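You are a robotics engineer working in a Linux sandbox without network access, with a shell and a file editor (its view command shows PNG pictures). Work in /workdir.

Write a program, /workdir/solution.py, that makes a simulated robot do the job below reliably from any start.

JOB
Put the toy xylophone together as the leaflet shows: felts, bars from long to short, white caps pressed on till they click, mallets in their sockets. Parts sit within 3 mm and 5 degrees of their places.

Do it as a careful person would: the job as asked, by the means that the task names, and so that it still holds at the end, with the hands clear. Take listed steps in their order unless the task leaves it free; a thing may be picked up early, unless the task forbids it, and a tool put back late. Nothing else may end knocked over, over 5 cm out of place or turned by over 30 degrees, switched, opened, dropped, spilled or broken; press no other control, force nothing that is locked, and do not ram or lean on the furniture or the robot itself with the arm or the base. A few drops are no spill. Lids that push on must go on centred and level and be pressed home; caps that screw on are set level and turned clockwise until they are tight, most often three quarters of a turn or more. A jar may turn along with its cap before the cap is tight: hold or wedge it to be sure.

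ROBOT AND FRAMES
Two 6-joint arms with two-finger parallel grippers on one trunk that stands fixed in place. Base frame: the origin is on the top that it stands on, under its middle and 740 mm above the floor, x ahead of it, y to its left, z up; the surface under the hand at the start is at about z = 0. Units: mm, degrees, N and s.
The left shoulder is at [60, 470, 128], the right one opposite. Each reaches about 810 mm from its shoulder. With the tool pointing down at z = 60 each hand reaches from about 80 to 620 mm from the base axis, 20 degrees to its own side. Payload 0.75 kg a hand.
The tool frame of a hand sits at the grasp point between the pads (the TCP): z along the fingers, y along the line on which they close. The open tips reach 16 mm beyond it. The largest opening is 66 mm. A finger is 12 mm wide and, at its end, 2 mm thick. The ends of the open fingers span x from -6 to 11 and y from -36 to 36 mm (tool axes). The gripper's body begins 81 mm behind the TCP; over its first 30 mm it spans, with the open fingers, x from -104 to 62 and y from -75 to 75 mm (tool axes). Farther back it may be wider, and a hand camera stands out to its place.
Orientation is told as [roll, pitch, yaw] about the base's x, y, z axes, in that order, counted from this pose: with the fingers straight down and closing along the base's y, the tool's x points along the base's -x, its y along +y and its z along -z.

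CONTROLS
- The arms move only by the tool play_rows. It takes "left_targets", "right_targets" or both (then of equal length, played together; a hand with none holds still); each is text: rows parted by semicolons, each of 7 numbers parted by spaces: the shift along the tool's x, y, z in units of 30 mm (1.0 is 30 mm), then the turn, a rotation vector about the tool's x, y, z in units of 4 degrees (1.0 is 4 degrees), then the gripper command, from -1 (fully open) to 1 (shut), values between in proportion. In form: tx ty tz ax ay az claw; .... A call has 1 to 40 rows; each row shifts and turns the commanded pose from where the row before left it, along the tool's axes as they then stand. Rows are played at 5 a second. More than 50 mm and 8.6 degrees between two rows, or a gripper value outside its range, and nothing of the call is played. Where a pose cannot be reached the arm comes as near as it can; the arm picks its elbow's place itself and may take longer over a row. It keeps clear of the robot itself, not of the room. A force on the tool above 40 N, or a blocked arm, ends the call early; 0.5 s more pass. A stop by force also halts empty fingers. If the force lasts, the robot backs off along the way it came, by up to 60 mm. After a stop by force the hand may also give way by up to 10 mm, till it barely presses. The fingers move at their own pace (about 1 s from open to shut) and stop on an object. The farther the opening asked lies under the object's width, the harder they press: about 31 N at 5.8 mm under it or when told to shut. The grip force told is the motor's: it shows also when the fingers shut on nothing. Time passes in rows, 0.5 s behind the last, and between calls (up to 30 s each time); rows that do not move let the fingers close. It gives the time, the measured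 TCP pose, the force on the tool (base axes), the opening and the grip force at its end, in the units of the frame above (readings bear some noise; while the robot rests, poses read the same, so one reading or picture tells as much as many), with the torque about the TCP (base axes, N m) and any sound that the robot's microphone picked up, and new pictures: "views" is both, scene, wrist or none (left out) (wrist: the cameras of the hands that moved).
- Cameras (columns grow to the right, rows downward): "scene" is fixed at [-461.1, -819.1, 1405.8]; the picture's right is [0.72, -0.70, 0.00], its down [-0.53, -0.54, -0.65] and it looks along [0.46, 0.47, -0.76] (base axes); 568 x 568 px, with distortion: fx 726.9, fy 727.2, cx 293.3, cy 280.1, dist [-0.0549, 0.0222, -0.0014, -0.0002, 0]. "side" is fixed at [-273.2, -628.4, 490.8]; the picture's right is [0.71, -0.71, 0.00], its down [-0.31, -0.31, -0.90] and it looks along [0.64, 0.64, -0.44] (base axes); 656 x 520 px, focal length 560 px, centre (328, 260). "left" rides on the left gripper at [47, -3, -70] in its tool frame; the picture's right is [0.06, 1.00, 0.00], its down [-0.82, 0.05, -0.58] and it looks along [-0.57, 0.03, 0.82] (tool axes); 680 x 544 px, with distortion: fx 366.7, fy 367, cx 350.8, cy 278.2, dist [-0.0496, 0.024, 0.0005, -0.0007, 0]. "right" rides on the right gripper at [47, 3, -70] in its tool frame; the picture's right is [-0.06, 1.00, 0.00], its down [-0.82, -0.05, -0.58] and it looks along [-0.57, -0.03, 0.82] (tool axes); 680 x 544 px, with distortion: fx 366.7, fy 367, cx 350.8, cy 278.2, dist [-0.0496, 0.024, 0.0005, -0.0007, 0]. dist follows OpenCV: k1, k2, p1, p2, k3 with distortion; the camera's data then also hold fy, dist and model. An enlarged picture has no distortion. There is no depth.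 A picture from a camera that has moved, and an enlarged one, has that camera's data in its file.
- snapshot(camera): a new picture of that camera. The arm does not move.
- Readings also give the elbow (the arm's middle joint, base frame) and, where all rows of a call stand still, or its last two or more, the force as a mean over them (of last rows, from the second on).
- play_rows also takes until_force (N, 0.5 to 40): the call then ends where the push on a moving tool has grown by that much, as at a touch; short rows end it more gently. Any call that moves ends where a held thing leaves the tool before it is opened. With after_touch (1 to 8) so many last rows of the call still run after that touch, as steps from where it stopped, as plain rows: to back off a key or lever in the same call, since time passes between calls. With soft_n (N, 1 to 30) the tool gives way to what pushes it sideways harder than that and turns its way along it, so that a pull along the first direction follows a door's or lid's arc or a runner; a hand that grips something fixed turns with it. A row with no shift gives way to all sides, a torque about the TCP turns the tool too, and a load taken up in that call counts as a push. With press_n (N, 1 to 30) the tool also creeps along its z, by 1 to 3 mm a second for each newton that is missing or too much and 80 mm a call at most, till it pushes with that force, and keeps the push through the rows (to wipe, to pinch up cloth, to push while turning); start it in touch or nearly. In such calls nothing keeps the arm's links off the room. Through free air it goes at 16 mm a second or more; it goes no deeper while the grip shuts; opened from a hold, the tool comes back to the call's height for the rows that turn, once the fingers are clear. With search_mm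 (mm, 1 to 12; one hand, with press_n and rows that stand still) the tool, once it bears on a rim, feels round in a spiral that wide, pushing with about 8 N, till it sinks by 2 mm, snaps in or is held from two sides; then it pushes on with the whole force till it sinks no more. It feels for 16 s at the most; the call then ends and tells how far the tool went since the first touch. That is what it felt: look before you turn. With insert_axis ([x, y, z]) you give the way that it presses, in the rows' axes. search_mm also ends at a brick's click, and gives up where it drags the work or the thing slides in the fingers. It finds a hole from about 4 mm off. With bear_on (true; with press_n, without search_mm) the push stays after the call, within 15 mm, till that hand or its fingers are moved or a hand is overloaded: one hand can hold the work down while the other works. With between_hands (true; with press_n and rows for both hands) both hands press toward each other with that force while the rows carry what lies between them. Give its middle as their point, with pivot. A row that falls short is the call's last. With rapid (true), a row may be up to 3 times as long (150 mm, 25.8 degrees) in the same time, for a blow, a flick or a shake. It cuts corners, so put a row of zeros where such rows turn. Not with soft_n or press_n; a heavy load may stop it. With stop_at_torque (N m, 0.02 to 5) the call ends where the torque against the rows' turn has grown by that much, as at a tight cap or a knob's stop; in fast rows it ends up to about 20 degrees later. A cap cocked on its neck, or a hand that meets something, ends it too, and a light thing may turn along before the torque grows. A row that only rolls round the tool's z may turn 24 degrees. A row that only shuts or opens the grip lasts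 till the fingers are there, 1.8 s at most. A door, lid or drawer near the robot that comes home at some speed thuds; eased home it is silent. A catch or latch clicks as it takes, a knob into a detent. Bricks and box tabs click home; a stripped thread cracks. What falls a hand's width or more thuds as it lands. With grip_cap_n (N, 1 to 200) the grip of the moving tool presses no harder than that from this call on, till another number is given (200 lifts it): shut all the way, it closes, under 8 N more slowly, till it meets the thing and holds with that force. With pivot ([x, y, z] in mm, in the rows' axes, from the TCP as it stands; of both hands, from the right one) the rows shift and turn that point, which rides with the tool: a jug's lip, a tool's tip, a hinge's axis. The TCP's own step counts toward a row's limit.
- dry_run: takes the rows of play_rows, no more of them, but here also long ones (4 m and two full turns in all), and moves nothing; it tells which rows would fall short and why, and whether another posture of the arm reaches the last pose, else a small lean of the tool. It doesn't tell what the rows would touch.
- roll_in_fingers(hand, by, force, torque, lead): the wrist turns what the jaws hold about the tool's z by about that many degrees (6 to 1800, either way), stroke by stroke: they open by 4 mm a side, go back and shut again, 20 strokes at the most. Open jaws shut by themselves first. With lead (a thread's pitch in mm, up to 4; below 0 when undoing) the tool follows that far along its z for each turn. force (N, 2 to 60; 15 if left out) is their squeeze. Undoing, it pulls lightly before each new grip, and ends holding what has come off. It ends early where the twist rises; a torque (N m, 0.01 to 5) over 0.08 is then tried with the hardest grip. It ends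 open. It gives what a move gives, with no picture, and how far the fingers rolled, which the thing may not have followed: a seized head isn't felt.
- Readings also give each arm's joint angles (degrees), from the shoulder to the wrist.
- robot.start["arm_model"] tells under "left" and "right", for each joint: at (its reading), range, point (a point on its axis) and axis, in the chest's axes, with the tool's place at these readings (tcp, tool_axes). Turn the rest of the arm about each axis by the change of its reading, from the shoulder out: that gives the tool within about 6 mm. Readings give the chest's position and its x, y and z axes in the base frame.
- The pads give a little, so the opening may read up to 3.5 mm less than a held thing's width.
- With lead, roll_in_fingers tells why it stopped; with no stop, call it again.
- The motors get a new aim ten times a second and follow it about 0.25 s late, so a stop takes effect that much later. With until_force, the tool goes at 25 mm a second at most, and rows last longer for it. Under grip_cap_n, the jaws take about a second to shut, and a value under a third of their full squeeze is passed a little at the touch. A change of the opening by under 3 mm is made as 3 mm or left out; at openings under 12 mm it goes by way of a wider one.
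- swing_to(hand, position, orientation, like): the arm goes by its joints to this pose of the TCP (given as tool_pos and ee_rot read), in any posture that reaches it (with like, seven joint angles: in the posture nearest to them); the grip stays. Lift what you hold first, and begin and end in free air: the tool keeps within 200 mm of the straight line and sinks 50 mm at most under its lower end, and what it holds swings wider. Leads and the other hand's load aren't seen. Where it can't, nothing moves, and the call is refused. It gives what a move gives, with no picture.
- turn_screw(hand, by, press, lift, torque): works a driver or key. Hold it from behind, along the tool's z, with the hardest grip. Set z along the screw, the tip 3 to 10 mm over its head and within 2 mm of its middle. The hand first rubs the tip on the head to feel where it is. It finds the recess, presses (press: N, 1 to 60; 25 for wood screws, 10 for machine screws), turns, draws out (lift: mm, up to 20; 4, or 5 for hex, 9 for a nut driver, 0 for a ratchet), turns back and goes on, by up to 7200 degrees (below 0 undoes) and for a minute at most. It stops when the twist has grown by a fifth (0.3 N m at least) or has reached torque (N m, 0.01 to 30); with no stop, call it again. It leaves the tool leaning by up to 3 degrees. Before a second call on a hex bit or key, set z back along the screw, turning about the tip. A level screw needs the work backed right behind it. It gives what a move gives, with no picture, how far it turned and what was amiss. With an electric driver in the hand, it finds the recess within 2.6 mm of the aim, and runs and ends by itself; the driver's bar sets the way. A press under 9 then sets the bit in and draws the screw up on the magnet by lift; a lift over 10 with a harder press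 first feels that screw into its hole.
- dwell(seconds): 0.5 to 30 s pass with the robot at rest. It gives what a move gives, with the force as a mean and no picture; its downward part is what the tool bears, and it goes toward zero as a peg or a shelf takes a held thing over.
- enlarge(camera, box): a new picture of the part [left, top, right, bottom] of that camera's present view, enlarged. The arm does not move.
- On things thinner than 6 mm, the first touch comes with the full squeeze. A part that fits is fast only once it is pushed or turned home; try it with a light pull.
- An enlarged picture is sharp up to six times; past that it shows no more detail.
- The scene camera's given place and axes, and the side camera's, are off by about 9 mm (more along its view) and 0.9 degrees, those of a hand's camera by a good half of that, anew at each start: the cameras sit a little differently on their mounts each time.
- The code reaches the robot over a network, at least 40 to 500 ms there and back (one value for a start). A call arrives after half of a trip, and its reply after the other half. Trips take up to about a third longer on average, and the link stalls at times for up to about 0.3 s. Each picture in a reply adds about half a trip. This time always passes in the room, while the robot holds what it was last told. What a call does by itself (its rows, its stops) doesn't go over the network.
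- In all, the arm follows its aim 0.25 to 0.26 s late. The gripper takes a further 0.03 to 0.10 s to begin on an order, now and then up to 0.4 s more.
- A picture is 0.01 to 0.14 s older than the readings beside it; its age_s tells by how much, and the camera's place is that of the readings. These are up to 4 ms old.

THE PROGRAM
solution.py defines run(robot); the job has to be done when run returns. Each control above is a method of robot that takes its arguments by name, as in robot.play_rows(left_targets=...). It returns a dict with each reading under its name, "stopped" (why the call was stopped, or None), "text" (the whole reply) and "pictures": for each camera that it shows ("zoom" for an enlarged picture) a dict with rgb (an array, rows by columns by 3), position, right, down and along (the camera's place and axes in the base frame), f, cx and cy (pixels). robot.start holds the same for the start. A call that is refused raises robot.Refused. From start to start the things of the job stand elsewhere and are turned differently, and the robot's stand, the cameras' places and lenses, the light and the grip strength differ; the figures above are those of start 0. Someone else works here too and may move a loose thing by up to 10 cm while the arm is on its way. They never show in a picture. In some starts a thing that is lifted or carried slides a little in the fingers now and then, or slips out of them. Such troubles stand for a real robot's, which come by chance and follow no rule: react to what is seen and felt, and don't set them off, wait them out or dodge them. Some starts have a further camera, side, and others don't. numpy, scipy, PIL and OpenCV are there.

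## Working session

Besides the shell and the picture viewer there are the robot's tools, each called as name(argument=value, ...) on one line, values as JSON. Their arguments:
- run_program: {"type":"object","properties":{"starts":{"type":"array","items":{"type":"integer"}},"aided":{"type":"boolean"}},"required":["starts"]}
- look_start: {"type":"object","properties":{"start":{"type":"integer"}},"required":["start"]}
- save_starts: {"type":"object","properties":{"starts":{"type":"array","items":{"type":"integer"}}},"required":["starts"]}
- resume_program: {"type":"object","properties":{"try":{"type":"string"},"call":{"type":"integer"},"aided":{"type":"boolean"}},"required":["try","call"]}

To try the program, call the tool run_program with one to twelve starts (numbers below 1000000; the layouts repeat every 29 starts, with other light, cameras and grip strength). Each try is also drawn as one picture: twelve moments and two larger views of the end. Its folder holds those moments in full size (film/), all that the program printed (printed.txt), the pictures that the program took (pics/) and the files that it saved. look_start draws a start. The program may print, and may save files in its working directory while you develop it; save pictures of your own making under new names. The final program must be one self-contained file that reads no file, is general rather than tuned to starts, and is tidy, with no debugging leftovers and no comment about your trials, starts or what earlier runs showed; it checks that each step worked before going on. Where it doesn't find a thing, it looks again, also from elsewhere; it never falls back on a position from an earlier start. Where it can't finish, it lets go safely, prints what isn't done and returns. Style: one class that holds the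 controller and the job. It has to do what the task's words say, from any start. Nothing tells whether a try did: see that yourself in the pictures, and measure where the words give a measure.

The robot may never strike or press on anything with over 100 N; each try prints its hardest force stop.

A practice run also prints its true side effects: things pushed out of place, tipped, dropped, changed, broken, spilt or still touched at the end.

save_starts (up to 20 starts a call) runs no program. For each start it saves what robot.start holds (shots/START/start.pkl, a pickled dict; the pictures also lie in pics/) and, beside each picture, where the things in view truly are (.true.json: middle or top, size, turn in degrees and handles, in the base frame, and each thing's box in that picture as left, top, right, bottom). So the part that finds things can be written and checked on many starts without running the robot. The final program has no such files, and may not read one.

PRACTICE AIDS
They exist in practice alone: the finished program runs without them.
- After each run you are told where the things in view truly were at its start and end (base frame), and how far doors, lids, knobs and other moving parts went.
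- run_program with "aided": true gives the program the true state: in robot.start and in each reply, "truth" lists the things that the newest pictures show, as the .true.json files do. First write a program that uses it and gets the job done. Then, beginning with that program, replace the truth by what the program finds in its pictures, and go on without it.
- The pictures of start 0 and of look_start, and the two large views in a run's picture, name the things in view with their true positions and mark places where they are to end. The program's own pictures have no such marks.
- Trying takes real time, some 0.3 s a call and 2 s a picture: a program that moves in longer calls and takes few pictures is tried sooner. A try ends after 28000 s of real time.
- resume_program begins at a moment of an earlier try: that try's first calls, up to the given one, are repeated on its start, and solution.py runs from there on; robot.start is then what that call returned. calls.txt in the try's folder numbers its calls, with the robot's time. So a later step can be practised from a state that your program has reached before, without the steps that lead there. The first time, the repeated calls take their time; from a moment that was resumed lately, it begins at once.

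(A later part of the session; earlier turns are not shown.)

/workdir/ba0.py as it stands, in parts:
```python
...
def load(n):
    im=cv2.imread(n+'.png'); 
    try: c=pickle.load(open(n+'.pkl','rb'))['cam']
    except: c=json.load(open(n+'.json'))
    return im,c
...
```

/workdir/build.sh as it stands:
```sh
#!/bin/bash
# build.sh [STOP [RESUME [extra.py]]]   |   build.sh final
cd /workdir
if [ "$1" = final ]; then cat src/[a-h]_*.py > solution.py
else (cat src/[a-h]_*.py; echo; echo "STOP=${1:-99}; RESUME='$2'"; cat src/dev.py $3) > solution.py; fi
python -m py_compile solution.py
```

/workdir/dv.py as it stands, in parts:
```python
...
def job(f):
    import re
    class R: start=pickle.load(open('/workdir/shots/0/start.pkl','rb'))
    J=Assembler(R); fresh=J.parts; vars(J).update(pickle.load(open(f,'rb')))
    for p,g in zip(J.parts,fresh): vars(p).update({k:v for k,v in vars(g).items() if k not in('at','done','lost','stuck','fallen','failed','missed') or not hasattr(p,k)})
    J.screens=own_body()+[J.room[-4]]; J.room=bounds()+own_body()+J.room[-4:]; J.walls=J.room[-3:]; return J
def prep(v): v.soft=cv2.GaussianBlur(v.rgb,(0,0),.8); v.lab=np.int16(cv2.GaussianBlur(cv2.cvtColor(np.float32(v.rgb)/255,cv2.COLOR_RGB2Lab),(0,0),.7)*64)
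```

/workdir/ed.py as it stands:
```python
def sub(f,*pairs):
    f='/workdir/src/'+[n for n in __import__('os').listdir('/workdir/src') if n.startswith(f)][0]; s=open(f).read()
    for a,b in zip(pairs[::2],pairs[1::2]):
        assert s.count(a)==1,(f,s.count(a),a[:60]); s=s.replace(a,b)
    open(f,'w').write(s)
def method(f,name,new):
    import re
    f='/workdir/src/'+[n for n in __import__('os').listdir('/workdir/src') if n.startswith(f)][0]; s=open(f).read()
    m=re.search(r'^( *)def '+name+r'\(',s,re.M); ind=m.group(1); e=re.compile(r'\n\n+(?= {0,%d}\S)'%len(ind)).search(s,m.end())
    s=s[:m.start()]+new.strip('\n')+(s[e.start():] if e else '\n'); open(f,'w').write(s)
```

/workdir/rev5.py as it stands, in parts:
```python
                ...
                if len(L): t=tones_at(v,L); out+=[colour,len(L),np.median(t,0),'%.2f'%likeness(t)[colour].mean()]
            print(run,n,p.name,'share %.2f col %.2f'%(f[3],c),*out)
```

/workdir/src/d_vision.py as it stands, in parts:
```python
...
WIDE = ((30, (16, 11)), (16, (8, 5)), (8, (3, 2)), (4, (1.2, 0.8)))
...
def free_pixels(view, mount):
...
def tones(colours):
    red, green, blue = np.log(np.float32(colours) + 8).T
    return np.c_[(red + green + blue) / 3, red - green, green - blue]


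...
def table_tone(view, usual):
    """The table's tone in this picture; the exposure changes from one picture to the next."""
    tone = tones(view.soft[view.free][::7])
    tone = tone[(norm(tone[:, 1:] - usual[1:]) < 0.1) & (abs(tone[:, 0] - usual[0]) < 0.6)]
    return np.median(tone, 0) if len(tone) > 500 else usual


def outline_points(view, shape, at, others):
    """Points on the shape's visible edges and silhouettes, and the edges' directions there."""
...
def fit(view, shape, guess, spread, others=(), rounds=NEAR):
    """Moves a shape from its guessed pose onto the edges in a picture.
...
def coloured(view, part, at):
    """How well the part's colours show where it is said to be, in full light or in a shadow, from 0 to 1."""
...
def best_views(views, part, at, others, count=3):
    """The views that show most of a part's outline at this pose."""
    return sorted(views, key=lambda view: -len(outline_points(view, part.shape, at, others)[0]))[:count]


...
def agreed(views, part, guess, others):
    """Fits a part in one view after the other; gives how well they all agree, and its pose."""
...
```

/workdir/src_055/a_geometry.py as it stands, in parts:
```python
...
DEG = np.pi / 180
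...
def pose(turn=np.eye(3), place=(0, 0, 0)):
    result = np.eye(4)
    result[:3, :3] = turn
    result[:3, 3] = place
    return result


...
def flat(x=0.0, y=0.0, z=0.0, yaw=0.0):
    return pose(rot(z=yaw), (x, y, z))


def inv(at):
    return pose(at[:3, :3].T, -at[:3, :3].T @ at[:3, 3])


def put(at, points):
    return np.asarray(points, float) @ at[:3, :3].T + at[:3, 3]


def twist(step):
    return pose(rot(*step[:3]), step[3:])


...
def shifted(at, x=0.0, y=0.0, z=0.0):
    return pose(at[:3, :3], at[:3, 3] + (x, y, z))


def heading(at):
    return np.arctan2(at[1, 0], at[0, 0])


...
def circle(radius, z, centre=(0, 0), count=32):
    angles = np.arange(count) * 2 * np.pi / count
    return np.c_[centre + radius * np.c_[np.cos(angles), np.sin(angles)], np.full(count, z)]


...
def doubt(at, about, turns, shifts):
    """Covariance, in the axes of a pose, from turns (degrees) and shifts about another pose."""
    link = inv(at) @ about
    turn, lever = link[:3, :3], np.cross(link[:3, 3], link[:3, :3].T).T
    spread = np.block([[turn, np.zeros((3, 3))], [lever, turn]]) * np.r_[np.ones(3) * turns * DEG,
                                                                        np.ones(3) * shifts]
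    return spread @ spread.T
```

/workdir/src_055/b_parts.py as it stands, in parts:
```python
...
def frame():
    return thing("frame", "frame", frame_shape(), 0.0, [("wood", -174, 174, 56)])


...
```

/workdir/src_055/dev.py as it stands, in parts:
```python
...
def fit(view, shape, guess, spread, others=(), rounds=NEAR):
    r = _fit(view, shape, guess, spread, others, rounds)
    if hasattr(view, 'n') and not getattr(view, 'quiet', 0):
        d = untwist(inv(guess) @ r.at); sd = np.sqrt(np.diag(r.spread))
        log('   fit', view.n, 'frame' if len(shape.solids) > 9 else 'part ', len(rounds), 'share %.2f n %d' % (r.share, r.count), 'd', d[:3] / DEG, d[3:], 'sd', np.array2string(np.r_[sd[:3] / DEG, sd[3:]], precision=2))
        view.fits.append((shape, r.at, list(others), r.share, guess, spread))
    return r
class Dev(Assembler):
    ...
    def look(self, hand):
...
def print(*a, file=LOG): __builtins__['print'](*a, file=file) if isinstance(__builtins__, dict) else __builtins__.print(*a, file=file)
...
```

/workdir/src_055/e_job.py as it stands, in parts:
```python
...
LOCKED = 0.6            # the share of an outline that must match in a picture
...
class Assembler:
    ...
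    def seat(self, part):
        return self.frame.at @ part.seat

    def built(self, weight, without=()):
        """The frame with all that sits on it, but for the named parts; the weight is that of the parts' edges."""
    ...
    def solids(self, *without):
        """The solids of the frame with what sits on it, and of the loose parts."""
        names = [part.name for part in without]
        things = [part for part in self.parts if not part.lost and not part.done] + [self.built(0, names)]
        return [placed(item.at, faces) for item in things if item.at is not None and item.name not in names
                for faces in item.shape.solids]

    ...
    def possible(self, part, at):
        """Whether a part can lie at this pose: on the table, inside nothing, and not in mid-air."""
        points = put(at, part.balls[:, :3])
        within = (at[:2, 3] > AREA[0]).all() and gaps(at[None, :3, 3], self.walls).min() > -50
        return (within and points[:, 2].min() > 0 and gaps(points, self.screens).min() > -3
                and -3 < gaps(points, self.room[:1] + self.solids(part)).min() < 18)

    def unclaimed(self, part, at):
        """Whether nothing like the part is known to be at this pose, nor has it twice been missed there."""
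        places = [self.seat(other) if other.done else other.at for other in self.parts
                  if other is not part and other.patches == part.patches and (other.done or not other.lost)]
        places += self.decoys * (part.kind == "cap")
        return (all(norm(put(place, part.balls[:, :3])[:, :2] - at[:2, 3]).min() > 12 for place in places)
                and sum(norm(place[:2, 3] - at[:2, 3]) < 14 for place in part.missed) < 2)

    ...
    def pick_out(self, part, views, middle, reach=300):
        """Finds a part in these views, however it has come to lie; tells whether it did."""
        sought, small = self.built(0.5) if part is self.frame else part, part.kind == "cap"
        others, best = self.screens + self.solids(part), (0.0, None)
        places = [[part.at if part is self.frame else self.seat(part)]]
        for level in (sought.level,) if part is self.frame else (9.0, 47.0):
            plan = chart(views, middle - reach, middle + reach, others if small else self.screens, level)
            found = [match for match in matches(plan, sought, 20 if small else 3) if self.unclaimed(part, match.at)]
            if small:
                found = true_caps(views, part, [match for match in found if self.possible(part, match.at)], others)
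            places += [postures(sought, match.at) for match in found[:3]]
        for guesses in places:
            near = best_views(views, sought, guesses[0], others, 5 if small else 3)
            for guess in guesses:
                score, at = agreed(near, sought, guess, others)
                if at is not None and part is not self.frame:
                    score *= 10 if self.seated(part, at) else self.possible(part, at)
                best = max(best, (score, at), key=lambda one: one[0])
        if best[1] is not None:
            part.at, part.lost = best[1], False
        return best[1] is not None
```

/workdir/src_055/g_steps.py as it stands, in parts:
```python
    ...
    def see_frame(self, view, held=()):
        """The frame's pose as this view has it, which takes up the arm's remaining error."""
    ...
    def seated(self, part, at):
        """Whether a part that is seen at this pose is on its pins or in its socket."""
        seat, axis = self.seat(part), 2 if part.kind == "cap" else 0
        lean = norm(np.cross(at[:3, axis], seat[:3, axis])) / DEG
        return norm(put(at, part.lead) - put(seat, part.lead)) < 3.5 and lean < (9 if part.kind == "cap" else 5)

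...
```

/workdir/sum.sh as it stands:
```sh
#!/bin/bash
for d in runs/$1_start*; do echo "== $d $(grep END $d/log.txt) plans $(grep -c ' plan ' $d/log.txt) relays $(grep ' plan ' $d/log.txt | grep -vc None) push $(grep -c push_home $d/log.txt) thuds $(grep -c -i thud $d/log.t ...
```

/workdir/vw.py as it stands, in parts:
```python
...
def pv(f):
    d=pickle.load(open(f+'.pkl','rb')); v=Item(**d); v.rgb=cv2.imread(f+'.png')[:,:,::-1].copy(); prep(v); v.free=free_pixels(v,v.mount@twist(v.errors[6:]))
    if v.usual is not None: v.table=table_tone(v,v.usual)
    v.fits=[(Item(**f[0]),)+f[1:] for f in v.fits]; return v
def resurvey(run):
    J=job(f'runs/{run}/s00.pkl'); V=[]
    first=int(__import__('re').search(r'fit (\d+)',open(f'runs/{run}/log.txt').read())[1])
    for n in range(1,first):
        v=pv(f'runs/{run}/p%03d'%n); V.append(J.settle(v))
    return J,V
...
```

View /workdir/v/end.png

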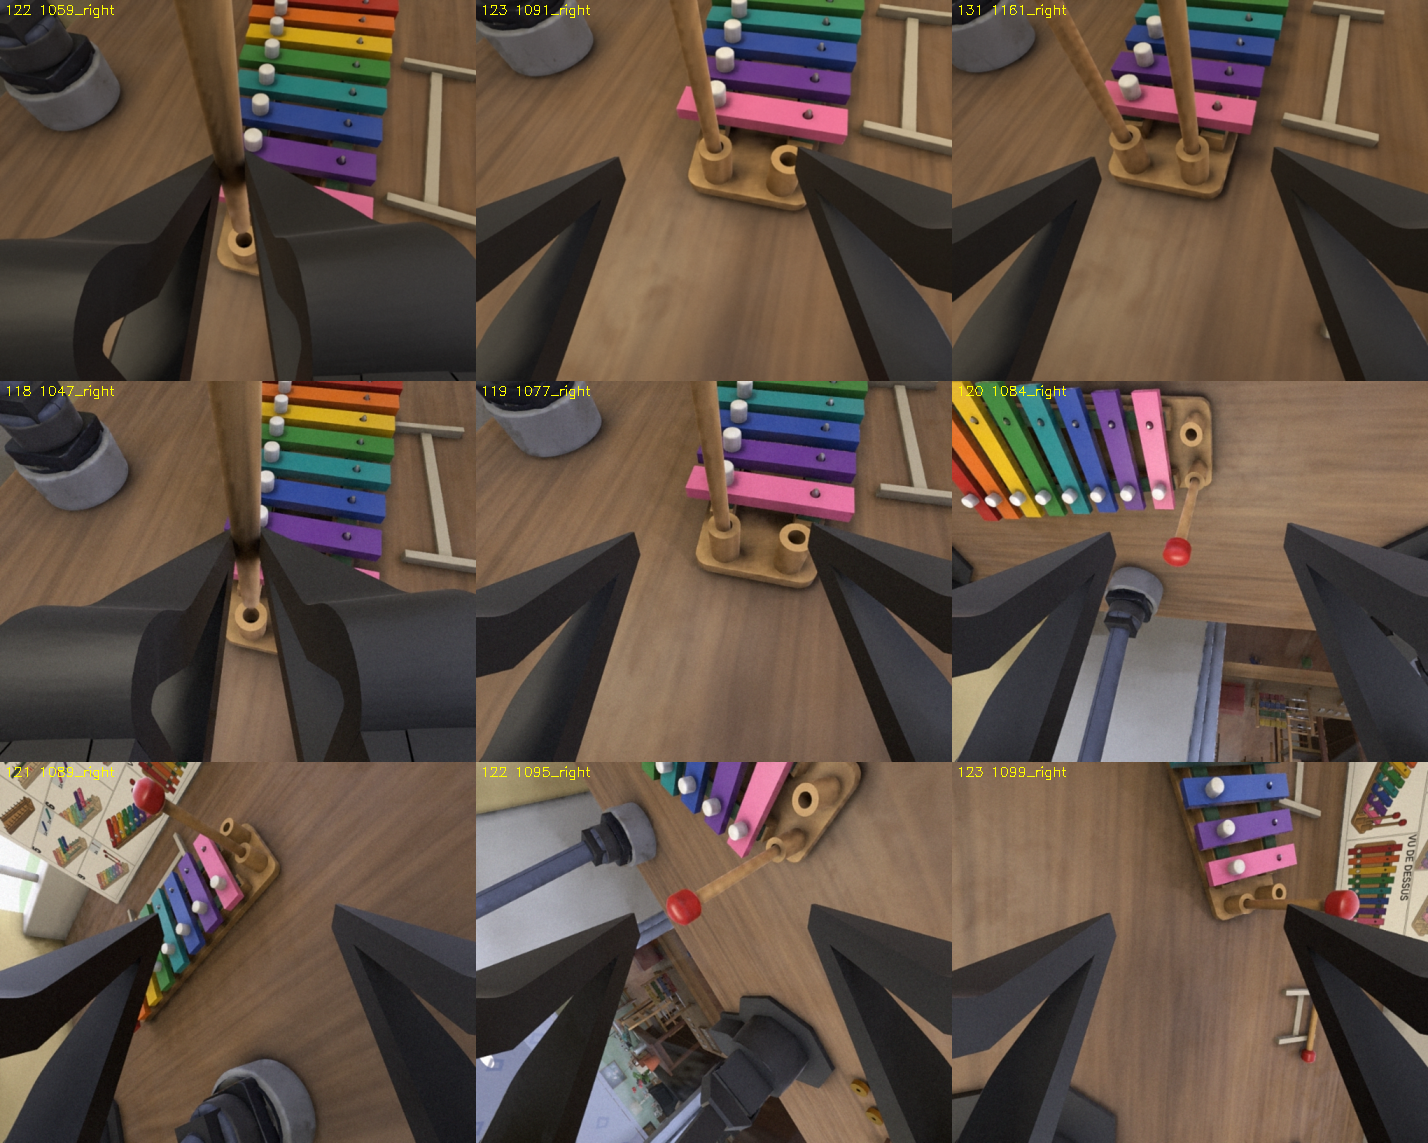

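```bash
cd /workdir && cat > rev6.py <<'E'
from vw import *
def final_view(run,k,J,opening=66):
    F=sorted(glob.glob(f'runs/{run}/pics/*.json'),key=lambda f:int(f.split('/')[-1].split('_')[0])); f=F[k]; c=json.load(open(f)); h='left' if 'left' in f else 'right'
    U,_,V=np.linalg.svd(np.array([c['right'],c['down'],c['along']]).T); ref=pv('runs/039_start135/p%03d'%(1 if h=='left' else 8))
    v=Item(hand=h,rgb=cv2.imread(f[:-4]+'png')[:,:,::-1].copy(),eye=pose(U@V,c['position']),focal=np.array([c['f'],c['fy']]),centre=np.array([c['cx'],c['cy']])-.5,dist=c['dist'],opening=opening)
    prep(v); v.free=free_pixels(v,ref.mount)
    P=[cv2.GaussianBlur(cv2.imread(g[:-4]+'png')[:,:,::-1],(0,0),.8) for g in F[4:18] if h in g]
    v.table=table_tone(v,np.median([tones(p[:150:3,::3].reshape(-1,3)) for p in P],(0,1)))
    rng=np.random.default_rng(0); at=J.frame.at; S=J.built(.5).shape; best=None; eye=v.eye
    for t in range(40):
        v.eye=eye@twist(np.r_[rng.normal(0,3*DEG,3),rng.normal(0,5,3)])
        r=fit(v,S,at,doubt(at,v.eye,3,8),[],WIDE)
        if best is None or r.share>best.share: best=r
        if best.share>.68: break
    v.eye=at@inv(best.at)@best.eye; r=fit(v,S,at,doubt(at,v.eye,3,8),[]); v.eye=at@inv(r.at)@r.eye; v.fs=r.share
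    return v
if __name__=='__main__':
  out={}
  for run,fr,ks in (('055_start164',(262,35,-87),(123,124,125,126,127)),('055_start165',(259,24,-90),range(119,128))):
    J=job('runs/039_start135/s18.pkl'); J.frame.at=flat(*fr[:2],0,fr[2]*DEG); J.parts[19].lost=True
    out[run]=(J.frame.at,[vars(final_view(run,k,J)) for k in ks])
  pickle.dump(out,open('mal055.pkl','wb'))
E
python rev6.py; cat > rev7.py <<'E'
from vw import *
for run,(fr,V) in pickle.load(open('mal055.pkl','rb')).items():
    J=job('runs/039_start135/s18.pkl'); J.frame.at=fr; J.parts[19].lost=True; p=J.parts[18]; p.lost=True; V=[Item(**v) for v in V]; g=J.seat(p)
    for v in V:
        f=fit(v,p.shape,g,doubt(g,g,1.5,2),J.solids(p)); print(run,v.hand,'frame %.2f'%v.fs,'share %.2f n %d'%(f.share,f.count),'lead',put(f.at,p.lead)-put(g,p.lead),J.seated(p,f.at),'col %.2f'%coloured(v,p,f.at))
    for d in ((2,0),(-2,0),(3.5,0),(-3.5,0),(0,3),(0,-3),(0,5),(0,-5)):
        g2=shifted(g,*d); f=fit(V[0],p.shape,g2,doubt(g2,g2,1.5,2),J.solids(p)); print('   off',d,'share %.2f'%f.share,put(f.at,p.lead)-put(g,p.lead),J.seated(p,f.at))
    for W in (V[1:5],V[5:9]):
        if W:
            s,at=agreed(best_views(W,p,g,J.solids(p)),p,g,J.solids(p)); print('  agreed',s,None if at is None else (put(at,p.lead)-put(g,p.lead),J.seated(p,at),J.possible(p,at)))
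E
python rev7.py; grep -h -B1 "check mallet" runs/03[4-9]*/log.txt runs/04[5-8]*/log.txt | grep fit | awk '{print $6}' | sort -n | head -8 | tr '\n' ' '; grep -h -B3 "check mallet" runs/03[89]*/log.txt | grep "frame 3" | cut -c1-90 | head -24
```

```text
055_start164 right frame 0.64 share 0.75 n 171 lead [0.37 0.68 0.07] True col 0.47
055_start164 right frame 0.70 share 0.75 n 229 lead [-0.45  0.84  1.29] True col 0.45
055_start164 right frame 0.65 share 0.66 n 211 lead [-0.72 -0.18 -1.26] True col 0.26
055_start164 right frame 0.72 share 0.73 n 221 lead [0.43 0.39 2.6 ] True col 0.52
055_start164 right frame 0.63 share 0.68 n 246 lead [-0.38 -0.21  1.4 ] True col 0.26
   off (2, 0) share 0.21 [-1.22 -0.72  0.06] True
   off (-2, 0) share 0.76 [0.15 1.07 0.06] True
   off (3.5, 0) share 0.25 [ 4.63 -0.7   0.03] False
   off (-3.5, 0) share 0.77 [-0.03  1.37  0.06] True
   off (0, 3) share 0.22 [-4.76  2.26  0.04] False
   off (0, -3) share 0.76 [ 0.94 -0.43  0.09] True
   off (0, 5) share 0.25 [-0.22  4.28 -0.  ] False
   off (0, -5) share 0.75 [ 1.26 -1.02  0.12] True
  agreed 63.150888519004084 (array([0.91, 0.23, 2.72]), np.True_, np.False_)
055_start165 right frame 0.67 share 0.77 n 172 lead [0.36 0.45 0.07] True col 0.47
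055_start165 right frame 0.71 share 0.77 n 239 lead [0.19 0.28 0.26] True col 0.52
055_start165 right frame 0.66 share 0.69 n 216 lead [ 0.71 -0.18 -0.72] True col 0.26
055_start165 right frame 0.20 share 0.10 n 29 lead [-0.11 -0.21  1.5 ] True col 0.00
055_start165 right frame 0.21 share 0.22 n 83 lead [-1.05  1.75  0.92] True col 0.00
055_start165 left frame 0.15 share 0.21 n 76 lead [0.97 1.5  1.18] True col 0.24
055_start165 left frame 0.16 share 0.16 n 23 lead [-2.9  -0.17  0.  ] True col 0.03
055_start165 left frame 0.20 share 0.16 n 55 lead [-1.23 -0.17  0.17] True col 0.00
055_start165 left frame 0.18 share 0.12 n 37 lead [ 2.46  2.06 -1.25] True col 0.00
   off (2, 0) share 0.21 [-2.31 -1.65  0.08] True
   off (-2, 0) share 0.76 [0.23 0.71 0.05] True
   off (3.5, 0) share 0.28 [ 4.39  1.04 -0.  ] False
   off (-3.5, 0) share 0.76 [0.11 1.   0.05] True
   off (0, 3) share 0.29 [-3.8   0.94  0.07] False
   off (0, -3) share 0.75 [ 0.82 -0.83  0.08] True
   off (0, 5) share 0.31 [-4.47  4.72  0.04] False
   off (0, -5) share 0.74 [ 1.17 -1.6   0.1 ] True
  agreed 0.0 None
  agreed 0.0 None
0.70 0.71 0.75 0.75 0.75 0.76 0.76 0.77    fit 121 frame 3 share 0.70 n 525 d [ 0.  -0.1  0.1] [-0.4 -0.5 -1. ] sd [0.11 0.09 0.09
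   fit 125 frame 3 share 0.69 n 546 d [-0.  -0.1 -0. ] [-0.2 -0.1 -1.4] sd [0.09 0.09 0.09
   fit 125 frame 3 share 0.74 n 565 d [0.  0.1 0.1] [-0.2 -0.6 -0.3] sd [0.11 0.09 0.07 0.
   fit 131 frame 3 share 0.71 n 573 d [-0.1  0.   0.1] [-0.2 -0.3 -0.9] sd [0.09 0.09 0.08
   fit 129 frame 3 share 0.71 n 567 d [0.1 0.  0. ] [-0.4  0.5  0.9] sd [0.11 0.08 0.08 0.
   fit 133 frame 3 share 0.68 n 648 d [ 0.2 -0.  -0. ] [-0.4  0.6  1. ] sd [0.1  0.07 0.07
   fit 129 frame 3 share 0.73 n 512 d [ 0.1 -0.2  0. ] [ 0.6 -0.3 -1. ] sd [0.11 0.09 0.09
   fit 133 frame 3 share 0.70 n 579 d [ 0.1 -0.1 -0.1] [ 0.3  0.1 -1.4] sd [0.11 0.08 0.08
   fit 131 frame 3 share 0.70 n 467 d [0.1 0.  0.1] [ 0.2  0.2 -0. ] sd [0.12 0.1  0.09 0.
   fit 135 frame 3 share 0.67 n 517 d [ 0.2  0.1 -0. ] [0.2 0.5 0.3] sd [0.11 0.1  0.09 0.
   fit 124 frame 3 share 0.70 n 500 d [ 0.  -0.2  0. ] [ 0.2 -0.9 -2.4] sd [0.12 0.09 0.09
   fit 128 frame 3 share 0.66 n 524 d [ 0.1 -0.1 -0. ] [ 0.3 -0.4 -2.5] sd [0.11 0.09 0.09
   fit 120 frame 3 share 0.67 n 465 d [ 0.1 -0.2  0. ] [ 0.1 -0.1 -1.6] sd [0.13 0.1  0.09
   fit 124 frame 3 share 0.65 n 500 d [-0.  -0.2  0. ] [ 0.2  0.2 -1.8] sd [0.1  0.1  0.09
   fit 118 frame 3 share 0.71 n 499 d [-0.1 -0.2  0.2] [-0.1 -0.5 -0.5] sd [0.12 0.09 0.09
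   fit 122 frame 3 share 0.66 n 521 d [ 0.1 -0.2  0.1] [ 0.4 -0.1 -0.3] sd [0.11 0.09 0.09
   fit 119 frame 3 share 0.72 n 506 d [-0.1  0.   0.2] [ 0.1 -0.2 -0.2] sd [0.12 0.09 0.08
   fit 123 frame 3 share 0.68 n 628 d [-0.1  0.  -0. ] [-0.   0.1 -0.5] sd [0.1  0.07 0.07
   fit 122 frame 3 share 0.72 n 496 d [-0.   0.   0.2] [ 0.  -0.3 -0.3] sd [0.12 0.1  0.09
   fit 126 frame 3 share 0.68 n 521 d [ 0.  -0.   0.1] [ 0.4  0.  -0.4] sd [0.1  0.1  0.09
   fit 118 frame 3 share 0.73 n 512 d [ 0.  -0.1  0.1] [ 0.2 -0.3 -0.8] sd [0.11 0.09 0.08
   fit 122 frame 3 share 0.70 n 543 d [-0.1 -0.1  0.1] [-0.1 -0.7 -0.9] sd [0.09 0.09 0.08
```

```bash
cd /workdir && cat > rev8.py <<'E'
import sys,re
from vw import *
out=[]
for run in sys.argv[2:]:
    cur=None; checks=[]
    for l in open(f'runs/{run}/log.txt'):
        m=re.match(r'PART (\d+)',l)
        if m: cur=int(m[1])
        m=re.match(r'\s+fit (\d+) (\w+)',l)
        if m: n=int(m[1])
        m=re.match(r'\s+check .* (True|False) (True|False)',l)
        if m and m[1]=='True': checks.append((cur,n))
    for i,n in checks:
        J=job(f'runs/{run}/s%02d.pkl'%i); v=pv(f'runs/{run}/p%03d'%n)
        seen=[f for f in v.fits if len(f[0].solids)>9][-1][1]; J.frame.at=flat(*seen[:2,3],0,heading(seen))
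        for k in (i,i+1):
            if k>19: continue
            p=J.parts[k]; g=seen@p.seat; others=J.solids(p); P=len(outline_points(v,p.shape,g,others)[0])
            F=[fit(v,p.shape,shifted(g,*a),doubt(g,g,1.5,2),others) for a in np.r_[np.zeros((1,3)),circle(2,0,count=4)]]
            b=max(F,key=lambda f:f.share)
            out.append((p.kind,k==i,P,v.fits[-1][3],F[0].share,b.share,J.seated(p,J.frame.at@inv(seen)@b.at),run,n))
            p.done=True
pickle.dump(out,open(sys.argv[1],'wb'))
E
python rev8.py rev1.pkl 034_start75 034_start77 034_start80 034_start81 034_start83 036_start105 036_start85 036_start86 036_start92 036_start95 036_start98 037_start103 037_start87 037_start88 037_start107 &
python rev8.py rev2.pkl 037_start90 037_start99 038_start107 038_start120 038_start122 038_start123 038_start125 038_start126 039_start130 039_start131 039_start133 039_start135 039_start137 039_start129; wait
python - <<'E'
import pickle,numpy as np
o=pickle.load(open('/workdir/rev1.pkl','rb'))+pickle.load(open('/workdir/rev2.pkl','rb'))
np.set_printoptions(precision=2,suppress=True)
for kind in ('felt','bar','cap','mallet'):
    R=np.array([r[2:7] for r in o if r[0]==kind and r[1]],float); print(kind,'seated',len(R),'P',R[:,0].min(),'old/one/multi',np.percentile(R[:,1:4],[0,2,50],axis=0).T.ravel(),R[:,4].mean())
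    R=np.array([r[2:7] for r in o if r[0]==kind and not r[1] and r[2]>40],float); print(kind,'empty',len(R),'one/multi',np.percentile(R[:,2:4],[50,90,100],axis=0).T.ravel(),'multi&seated max %.2f'%(R[:,3]*R[:,4]).max())
E
```

```text
felt seated 58 P 284.0 old/one/multi [0.76 0.77 0.8  0.76 0.77 0.8  0.76 0.77 0.81] 1.0
felt empty 29 one/multi [0.51 0.55 0.57 0.53 0.56 0.59] multi&seated max 0.59
bar seated 224 P 220.0 old/one/multi [0.79 0.82 0.84 0.78 0.81 0.84 0.8  0.82 0.84] 1.0
bar empty 221 one/multi [0.1  0.18 0.32 0.11 0.21 0.32] multi&seated max 0.21
cap seated 220 P 60.0 old/one/multi [0.81 0.84 0.86 0.81 0.84 0.86 0.82 0.85 0.86] 1.0
cap empty 193 one/multi [0.23 0.34 0.45 0.28 0.4  0.46] multi&seated max 0.42
mallet seated 54 P 162.0 old/one/multi [0.7  0.71 0.8  0.69 0.71 0.8  0.7  0.72 0.81] 1.0
mallet empty 54 one/multi [0.1  0.24 0.37 0.12 0.26 0.39] multi&seated max 0.39
```

```bash
cd /workdir && python - <<'E'
from ed import *
method('g_', 'check', '''
    def on_seat(self, view, seen, part):
        """Whether this view, with the frame as it is seen there, shows a part in its place."""
        if seen is None:
            return False
        guess, others = seen @ part.seat, self.solids(part)
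        found = max((fit(view, part.shape, shifted(guess, *aside), doubt(guess, guess, 1.5, 2), others)
                     for aside in ((0, 0), (2, 0), (-2, 0), (0, 2), (0, -2))), key=lambda item: item.share)
        at = self.frame.at @ inv(seen) @ found.at
        shown = found.share > LOCKED + 0.02 and found.count > 25 and coloured(view, part, found.at) > 0.1
        if shown and self.seated(part, at):
            part.at, part.lost = at, False
            return True
        return False

    def check(self, hand, part):
        """Looks whether the part that was just let go sits in its place."""
        view = self.look(hand)
        seen = self.see_frame(view)
        if not self.on_seat(view, seen, part):
            part.lost, self.frame.lost = True, seen is None
            raise RuntimeError("it is not seen in its place")
''')
sub('e_', '''        places = [[part.at if part is self.frame else self.seat(part)]]
''', '''        places = [[part.at if part is self.frame else self.seat(part)]]
        for view in best_views(views, part, places[0][0], others) if part is not self.frame else ():
            if self.on_seat(view, self.see_frame(view), part):
                return True
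''',
"                    score *= 10 if self.seated(part, at) else self.possible(part, at)\n",
"                    score *= 10 if self.seated(part, at) else self.possible(part, at) and self.unclaimed(part, at)\n")
E
cat > rev9.py <<'E'
import sys,re
from vw import *
cols={}; bad=0; tot=0; neg=0
for run in sys.argv[1:]:
    cur=None; checks=[]; searches=[]
    for l in open(f'runs/{run}/log.txt'):
        m=re.match(r'PART (\d+)',l)
        if m: cur=int(m[1])
        m=re.match(r'\s+fit (\d+) (\w+)',l)
        if m: n=int(m[1])
        m=re.match(r'\s+check .* (True|False) (True|False)',l)
        if m and m[1]=='True': checks.append((cur,n))
    for i,n in checks:
        J=job(f'runs/{run}/s%02d.pkl'%i); v=pv(f'runs/{run}/p%03d'%n)
        seen=[f for f in v.fits if len(f[0].solids)>9][-1][1]; J.frame.at=flat(*seen[:2,3],0,heading(seen)); p=J.parts[i]; tot+=1
        cols.setdefault(p.kind,[]).append(coloured(v,p,seen@p.seat))
        if not J.on_seat(v,seen,p): print('MISSED',run,n,p.name)
        p.done=True
        for q in J.parts[i+1:i+3]:
            neg+=1
            if J.on_seat(v,seen,q): print('FALSE',run,n,q.name)
    J,V=resurvey(run); at=J.frame.at
    for v in V[14:31:2]:
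        J.frame.at=at; seen=J.see_frame(v)
        for k in (0,1,2,9,10,17,18,19):
            neg+=1
            if J.on_seat(v,seen,J.parts[k]): print('FALSE survey',run,v.n,k)
print(tot,neg,{k:np.percentile(c,[0,5,50]) for k,c in cols.items()})
E
timeout 560 python rev9.py 034_start75 034_start77 034_start80 034_start81 034_start83 036_start105 036_start85 036_start86 036_start92 036_start95 036_start98 037_start103 037_start87 &
timeout 560 python rev9.py 037_start90 037_start99 038_start107 038_start120 038_start122 038_start123 038_start125 038_start126 039_start130 039_start131 039_start133 039_start135 039_start137; wait
python - <<'E'
from vw import *
for run,(fr,V) in pickle.load(open('mal055.pkl','rb')).items():
    J=job('runs/039_start135/s18.pkl'); J.parts[19].lost=True; p=J.parts[18]; R=[]
    for v in V:
        v=Item(**v); J.frame.at=shifted(fr,2,-2)
        if v.fs>.5: R.append(J.on_seat(v,J.see_frame(v),p))
    print(run,R)
E
```

```text
FALSE 038_start107 111 mallet 1
260 1417 {'felt': array([0.78, 0.79, 0.84]), 'bar': array([0.5 , 0.73, 0.98]), 'cap': array([0.86, 0.97, 0.99]), 'mallet': array([0.25, 0.26, 0.43])}
FALSE 034_start75 121 mallet 2
FALSE 036_start85 112 mallet 1
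FALSE 036_start92 131 mallet 2
260 1417 {'felt': array([0.74, 0.78, 0.85]), 'bar': array([0.42, 0.56, 0.97]), 'cap': array([0.5 , 0.82, 0.99]), 'mallet': array([0.22, 0.3 , 0.42])}
055_start164 [True, True, True, True, True]
055_start165 [True, True, True]
```

```bash
cd /workdir && python - <<'E'
from vw import *
for run,n,i,k in (('038_start107',111,16,18),('034_start75',121,17,19),('036_start85',112,16,18),('036_start92',131,17,19)):
    J=job(f'runs/{run}/s%02d.pkl'%i); v=pv(f'runs/{run}/p%03d'%n); J.parts[i].done=True
    seen=[f for f in v.fits if len(f[0].solids)>9][-1][1]; J.frame.at=flat(*seen[:2,3],0,heading(seen)); p=J.parts[k]; g=seen@p.seat
    print([('%.2f'%f.share,int(f.count)) for a in ((0,0),(2,0),(-2,0),(0,2),(0,-2)) for f in [fit(v,p.shape,shifted(g,*a),doubt(g,g,1.5,2),J.solids(p))]])
from ed import *
sub('g_', '''        shown = found.share > LOCKED + 0.02 and found.count > 25 and coloured(view, part, found.at) > 0.1
        if shown and self.seated(part, at):
''', '''        shown = found.share > LOCKED + 0.02 and found.count > (25 if part.kind == "cap" else 80)
        if shown and coloured(view, part, found.at) > 0.1 and self.seated(part, at):
''')
E
python rev9.py 038_start107 034_start75 & python rev9.py 036_start85 036_start92; wait
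cat > x_blind.py <<'E'
_Dev = Dev
class Dev(_Dev):
    def check(self, hand, part):
        _Dev.check(self, hand, part)
        if part.name in ('felt 2', 'green bar', 'cap 4', 'mallet 1', 'mallet 2') and not hasattr(part, 'blinded'):
            part.blinded = part.lost = True; raise RuntimeError('injected misjudgement')
E
./build.sh 99 '' x_blind.py
```

```text
[('0.56', 23), ('0.55', 21), ('0.58', 24), ('0.64', 33), ('0.46', 10)]
[('0.56', 29), ('0.41', 16), ('0.62', 36), ('0.60', 36), ('0.45', 17)]
[('0.76', 23), ('0.75', 20), ('0.77', 23), ('0.78', 30), ('0.72', 10)]
[('0.69', 26), ('0.60', 10), ('0.75', 38), ('0.72', 32), ('0.65', 16)]
40 218 {'felt': array([0.82, 0.82, 0.83]), 'bar': array([0.74, 0.8 , 0.98]), 'cap': array([0.98, 0.99, 0.99]), 'mallet': array([0.35, 0.36, 0.42])}
40 218 {'felt': array([0.82, 0.82, 0.83]), 'bar': array([0.57, 0.72, 0.96]), 'cap': array([0.91, 0.97, 0.99]), 'mallet': array([0.38, 0.39, 0.46])}
```

run_program(starts=[165,164,130])

```text
start 165: the program ran to its end; ended at 1690 s after 1336 calls; force stops 0; side effects: none; picture: runs/056_start165/film.png
truly, at the start (base frame, mm): xylophone frame middle [259.0, 24.0, 28.0], turned -90.0 degrees; felt strip middle [370.0, 58.0, 13.0], turned -88.0 degrees; felt strip middle [418.0, 59.0, 13.0], turned -88.0 degrees; red xylophone bar middle [305.0, -284.0, 5.0], turned -80.0 degrees; orange xylophone bar middle [312.0, 410.0, 5.0], turned 86.0 degrees; yellow xylophone bar middle [363.0, -310.0, 5.0], turned -89.0 degrees; green xylophone bar middle [106.0, 198.0, 5.0], turned -88.0 degrees; teal xylophone bar middle [372.0, 236.0, 5.0], turned 178.0 degrees; blue xylophone bar middle [198.0, -368.0, 5.0], turned 131.0 degrees; purple xylophone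 bar middle [251.0, 331.0, 5.0], turned -84.0 degrees; pink xylophone bar middle [48.0, -193.0, 5.0], turned 125.0 degrees; wooden mallet middle [418.0, -333.0, 15.0], turned 177.0 degrees; wooden mallet middle [462.0, -335.0, 15.0], turned -3.0 degrees; pin cap middle [466.0, 176.0, 7.0], turned -84.0 degrees; pin cap middle [202.0, 393.0, 7.0], turned -121.0 degrees; pin cap middle [446.0, 420.0, 7.0], turned -20.0 degrees
truly, at the end (base frame, mm): xylophone frame middle [258.0, 23.0, 28.0], turned -90.0 degrees; felt strip middle [219.0, 37.0, 33.0], turned -87.0 degrees; felt strip middle [299.0, 37.0, 33.0], turned -93.0 degrees; red xylophone bar middle [259.0, 169.0, 40.0], turned 180.0 degrees; orange xylophone bar middle [258.0, 132.0, 40.0], turned -180.0 degrees; yellow xylophone bar middle [258.0, 94.0, 40.0], turned 180.0 degrees; green xylophone bar middle [258.0, 57.0, 40.0], turned -180.0 degrees; teal xylophone bar middle [259.0, 18.0, 40.0], turned 0.0 degrees; blue xylophone bar middle [259.0, -20.0, 40.0], turned 0.0 degrees; purple xylophone bar middle [259.0, -58.0, 40.0], turned -180.0 degrees; pink xylophone bar middle [258.0, -97.0, 40.0], turned 180.0 degrees; wooden mallet middle [234.0, -136.0, 89.0], turned 96.0 degrees; wooden mallet middle [283.0, -135.0, 89.0], turned 113.0 degrees; pin cap middle [223.0, -58.0, 53.0], turned -170.0 degrees; pin cap middle [213.0, 132.0, 53.0], turned 30.0 degrees; pin cap middle [210.0, 170.0, 53.0], turned 104.0 degrees
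done 20

start 164: the program ran to its end; ended at 1239 s after 1229 calls; force stops 0; side effects: none; picture: runs/056_start164/film.png
truly, at the start (base frame, mm): xylophone frame middle [263.0, 36.0, 28.0], turned -87.0 degrees; felt strip middle [375.0, 49.0, 13.0], turned -94.0 degrees; felt strip middle [423.0, 46.0, 13.0], turned -94.0 degrees; red xylophone bar middle [244.0, -293.0, 5.0], turned -96.0 degrees; orange xylophone bar middle [78.0, 225.0, 5.0], turned -101.0 degrees; yellow xylophone bar middle [361.0, -269.0, 5.0], turned -83.0 degrees; green xylophone bar middle [544.0, 301.0, 5.0], turned -92.0 degrees; teal xylophone bar middle [373.0, 307.0, 5.0], turned -65.0 degrees; blue xylophone bar middle [80.0, -115.0, 5.0], turned 82.0 degrees; purple xylophone bar middle [286.0, 512.0, 5.0], turned 17.0 degrees; pink xylophone bar middle [303.0, -242.0, 5.0], turned -97.0 degrees; wooden mallet middle [418.0, -241.0, 15.0], turned 180.0 degrees; wooden mallet middle [462.0, -241.0, 15.0], turned 0.0 degrees; pin cap middle [195.0, 362.0, 7.0], turned 160.0 degrees; pin cap middle [439.0, 272.0, 7.0], turned 157.0 degrees; pin cap middle [231.0, 266.0, 7.0], turned -173.0 degrees
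truly, at the end (base frame, mm): xylophone frame middle [263.0, 35.0, 28.0], turned -87.0 degrees; felt strip middle [222.0, 47.0, 33.0], turned 96.0 degrees; felt strip middle [303.0, 49.0, 33.0], turned -91.0 degrees; red xylophone bar middle [256.0, 181.0, 40.0], turned -177.0 degrees; orange xylophone bar middle [258.0, 143.0, 40.0], turned -177.0 degrees; yellow xylophone bar middle [260.0, 105.0, 40.0], turned 3.0 degrees; green xylophone bar middle [262.0, 67.0, 40.0], turned 3.0 degrees; teal xylophone bar middle [263.0, 30.0, 40.0], turned 3.0 degrees; blue xylophone bar middle [265.0, -9.0, 40.0], turned 2.0 degrees; purple xylophone bar middle [265.0, -46.0, 40.0], turned 2.0 degrees; pink xylophone bar middle [268.0, -84.0, 40.0], turned 3.0 degrees; wooden mallet middle [247.0, -125.0, 89.0], turned 96.0 degrees; wooden mallet middle [294.0, -124.0, 89.0], turned 162.0 degrees; pin cap middle [220.0, 66.0, 53.0], turned -105.0 degrees; pin cap middle [231.0, -48.0, 53.0], turned 145.0 degrees; pin cap middle [235.0, -86.0, 53.0], turned -124.0 degrees
done 20

start 130: the program ran to its end; ended at 1417 s after 1397 calls; force stops 0; side effects: none; picture: runs/056_start130/film.png
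truly, at the start (base frame, mm): xylophone frame middle [280.0, -12.0, 28.0], turned -90.0 degrees; felt strip middle [412.0, 10.0, 13.0], turned -87.0 degrees; felt strip middle [459.0, 12.0, 13.0], turned -87.0 degrees; red xylophone bar middle [269.0, -355.0, 5.0], turned -93.0 degrees; orange xylophone bar middle [319.0, 287.0, 5.0], turned -82.0 degrees; yellow xylophone bar middle [172.0, -337.0, 5.0], turned -88.0 degrees; green xylophone bar middle [27.0, 328.0, 5.0], turned 22.0 degrees; teal xylophone bar middle [278.0, 452.0, 5.0], turned -15.0 degrees; blue xylophone bar middle [52.0, -146.0, 5.0], turned -12.0 degrees; purple xylophone bar middle [166.0, 24.0, 5.0], turned -98.0 degrees; pink xylophone bar middle [332.0, -409.0, 5.0], turned -72.0 degrees; wooden mallet middle [420.0, -291.0, 15.0], turned -177.0 degrees; wooden mallet middle [465.0, -288.0, 15.0], turned 3.0 degrees; pin cap middle [457.0, 321.0, 7.0], turned -101.0 degrees; pin cap middle [391.0, 381.0, 7.0], turned -75.0 degrees; pin cap middle [257.0, 316.0, 7.0], turned 24.0 degrees
truly, at the end (base frame, mm): xylophone frame middle [285.0, 16.0, 28.0], turned -90.0 degrees; felt strip middle [244.0, 31.0, 33.0], turned -87.0 degrees; felt strip middle [326.0, 30.0, 33.0], turned -93.0 degrees; red xylophone bar middle [284.0, 164.0, 40.0], turned -180.0 degrees; orange xylophone bar middle [284.0, 125.0, 40.0], turned 180.0 degrees; yellow xylophone bar middle [284.0, 87.0, 40.0], turned 1.0 degrees; green xylophone bar middle [285.0, 49.0, 40.0], turned 1.0 degrees; teal xylophone bar middle [284.0, 11.0, 40.0], turned 179.0 degrees; blue xylophone bar middle [284.0, -28.0, 40.0], turned -180.0 degrees; purple xylophone bar middle [284.0, -65.0, 40.0], turned 0.0 degrees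; pink xylophone bar middle [284.0, -104.0, 40.0], turned -180.0 degrees; wooden mallet middle [262.0, -143.0, 89.0], turned 74.0 degrees; wooden mallet middle [310.0, -143.0, 89.0], turned 113.0 degrees; pin cap middle [243.0, 49.0, 53.0], turned -91.0 degrees; pin cap middle [237.0, 162.0, 54.0], turned -158.0 degrees; pin cap middle [246.0, 11.0, 53.0], turned 145.0 degrees
done 20
```

```bash
cd /workdir && ./sum.sh 056 22
```

```text
== runs/056_start130 END call 1397 done 20 plans 22 relays 1 push 4 thuds 0
TROUBLE felt 2 call 229 pic 45 injected misjudgement
  pick_out felt 2 [46, 47, 48, 49] True (([321.5,   4.7,  32.1]), ([-0., -0.,  1.]))
TROUBLE green bar call 464 pic 68 injected misjudgement
  pick_out green bar [69, 70, 71, 72] True (([281.4,  23.8,  39.2]), ([0., 0., 1.]))
TROUBLE cap 4 call 902 pic 106 injected misjudgement
  pick_out cap 4 [107, 108, 109, 110] True (([239.2,  24.1,  52.8]), ([-0., -0.,  1.]))
  pick_out cap 4 [111, 112, 113, 114, 115] True (([240.1,  22.2,  50.9]), ([0., 0., 1.]))
TROUBLE mallet 1 call 1224 pic 137 injected misjudgement
  pick_out mallet 1 [138, 139, 140, 141] False (([ 256., -168.,   70.]), ([ 1.,  0., -0.]))
  pick_out mallet 1 [142, 143, 144, 145] True (([ 478.3, -292.4,    8.9]), ([-0.1,  0. ,  1. ]))
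TROUBLE mallet 1 call 1259 pic 145 neither hand can bring it to its place
  pick_out mallet 1 [146, 147, 148, 149] False (([ 478.3, -292.4,    8.9]), ([-0.1,  0. ,  1. ]))
  pick_out mallet 1 [150, 151, 152] False (([ 478.3, -292.4,    8.9]), ([-0.1,  0. ,  1. ]))
  pick_out mallet 1 [153, 154, 155] False (([ 478.3, -292.4,    8.9]), ([-0.1,  0. ,  1. ]))
  pick_out mallet 1 [156, 157, 158] True (([ 266.9, -141.5,   70. ]), ([ 1., -0., -0.]))
TROUBLE mallet 2 call 1367 pic 162 injected misjudgement
  pick_out mallet 2 [163, 164, 165, 166] True (([ 311.4, -142.4,   69.1]), ([ 1.,  0., -0.]))
== runs/056_start164 END call 1229 done 20 plans 23 relays 3 push 0 thuds 0
TROUBLE felt 2 call 193 pic 42 injected misjudgement
  pick_out felt 2 [43, 44, 45, 46] True (([299.9,  54.3,  32.5]), ([-0., -0.,  1.]))
TROUBLE green bar call 469 pic 70 injected misjudgement
  pick_out green bar [71, 72, 73, 74] True (([257.3,  71. ,  39.2]), ([0., 0., 1.]))
TROUBLE cap 4 call 839 pic 106 injected misjudgement
  pick_out cap 4 [107, 108, 109, 110] True (([215. ,  67.3,  51.5]), ([-0., -0.,  1.]))
  pick_out cap 4 [111, 112, 113, 114, 115] True (([215.7,  68.9,  51.7]), ([ 0., -0.,  1.]))
TROUBLE mallet 1 call 1113 pic 135 injected misjudgement
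  pick_out mallet 1 [136, 137, 138, 139] True (([ 248.3, -120.8,   68.1]), ([ 1., -0., -0.]))
TROUBLE mallet 2 call 1181 pic 143 injected misjudgement
  pick_out mallet 2 [144, 145, 146, 147] True (([ 291.2, -117.6,   70.1]), ([ 1.,  0., -0.]))
== runs/056_start165 END call 1336 done 20 plans 25 relays 2 push 0 thuds 0
TROUBLE felt 2 call 191 pic 42 injected misjudgement
  pick_out felt 2 [43, 44, 45, 46] True (([297.9,  40.1,  32.9]), ([-0., -0.,  1.]))
TROUBLE orange bar call 320 pic 57 stopped: stopped (left hand): the held thing left the tool; the commanded pose is now the measured one
  pick_out orange bar [58, 59, 60, 61] True (([326.9, 355.5,   4.2]), ([ 0. , -0.1,  1. ]))
TROUBLE green bar call 507 pic 76 injected misjudgement
  pick_out green bar [77, 78, 79, 80] True (([255.8,  59.2,  39.5]), ([ 0., -0.,  1.]))
TROUBLE blue bar call 598 pic 87 stopped: stopped (right hand): the held thing left the tool; the commanded pose is now the measured one
  pick_out blue bar [88, 89, 90, 91] True (([ 199.9, -371.4,    4.7]), ([0., 0., 1.]))
TROUBLE cap 4 call 945 pic 120 injected misjudgement
  pick_out cap 4 [121, 122, 123, 124] True (([216.4,  57.1,  51.5]), ([-0., -0.,  1.]))
  pick_out cap 4 [125, 126, 127, 128, 129] True (([215.4,  57.7,  52.7]), ([0., 0., 1.]))
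TROUBLE mallet 1 call 1215 pic 149 injected misjudgement
  pick_out mallet 1 [150, 151, 152, 153] True (([ 232.6, -135.2,   70.2]), ([1., 0., 0.]))
TROUBLE mallet 2 call 1285 pic 157 injected misjudgement
  pick_out mallet 2 [158, 159, 160, 161] True (([ 278.7, -134.9,   70.5]), ([1., 0., 0.]))
```

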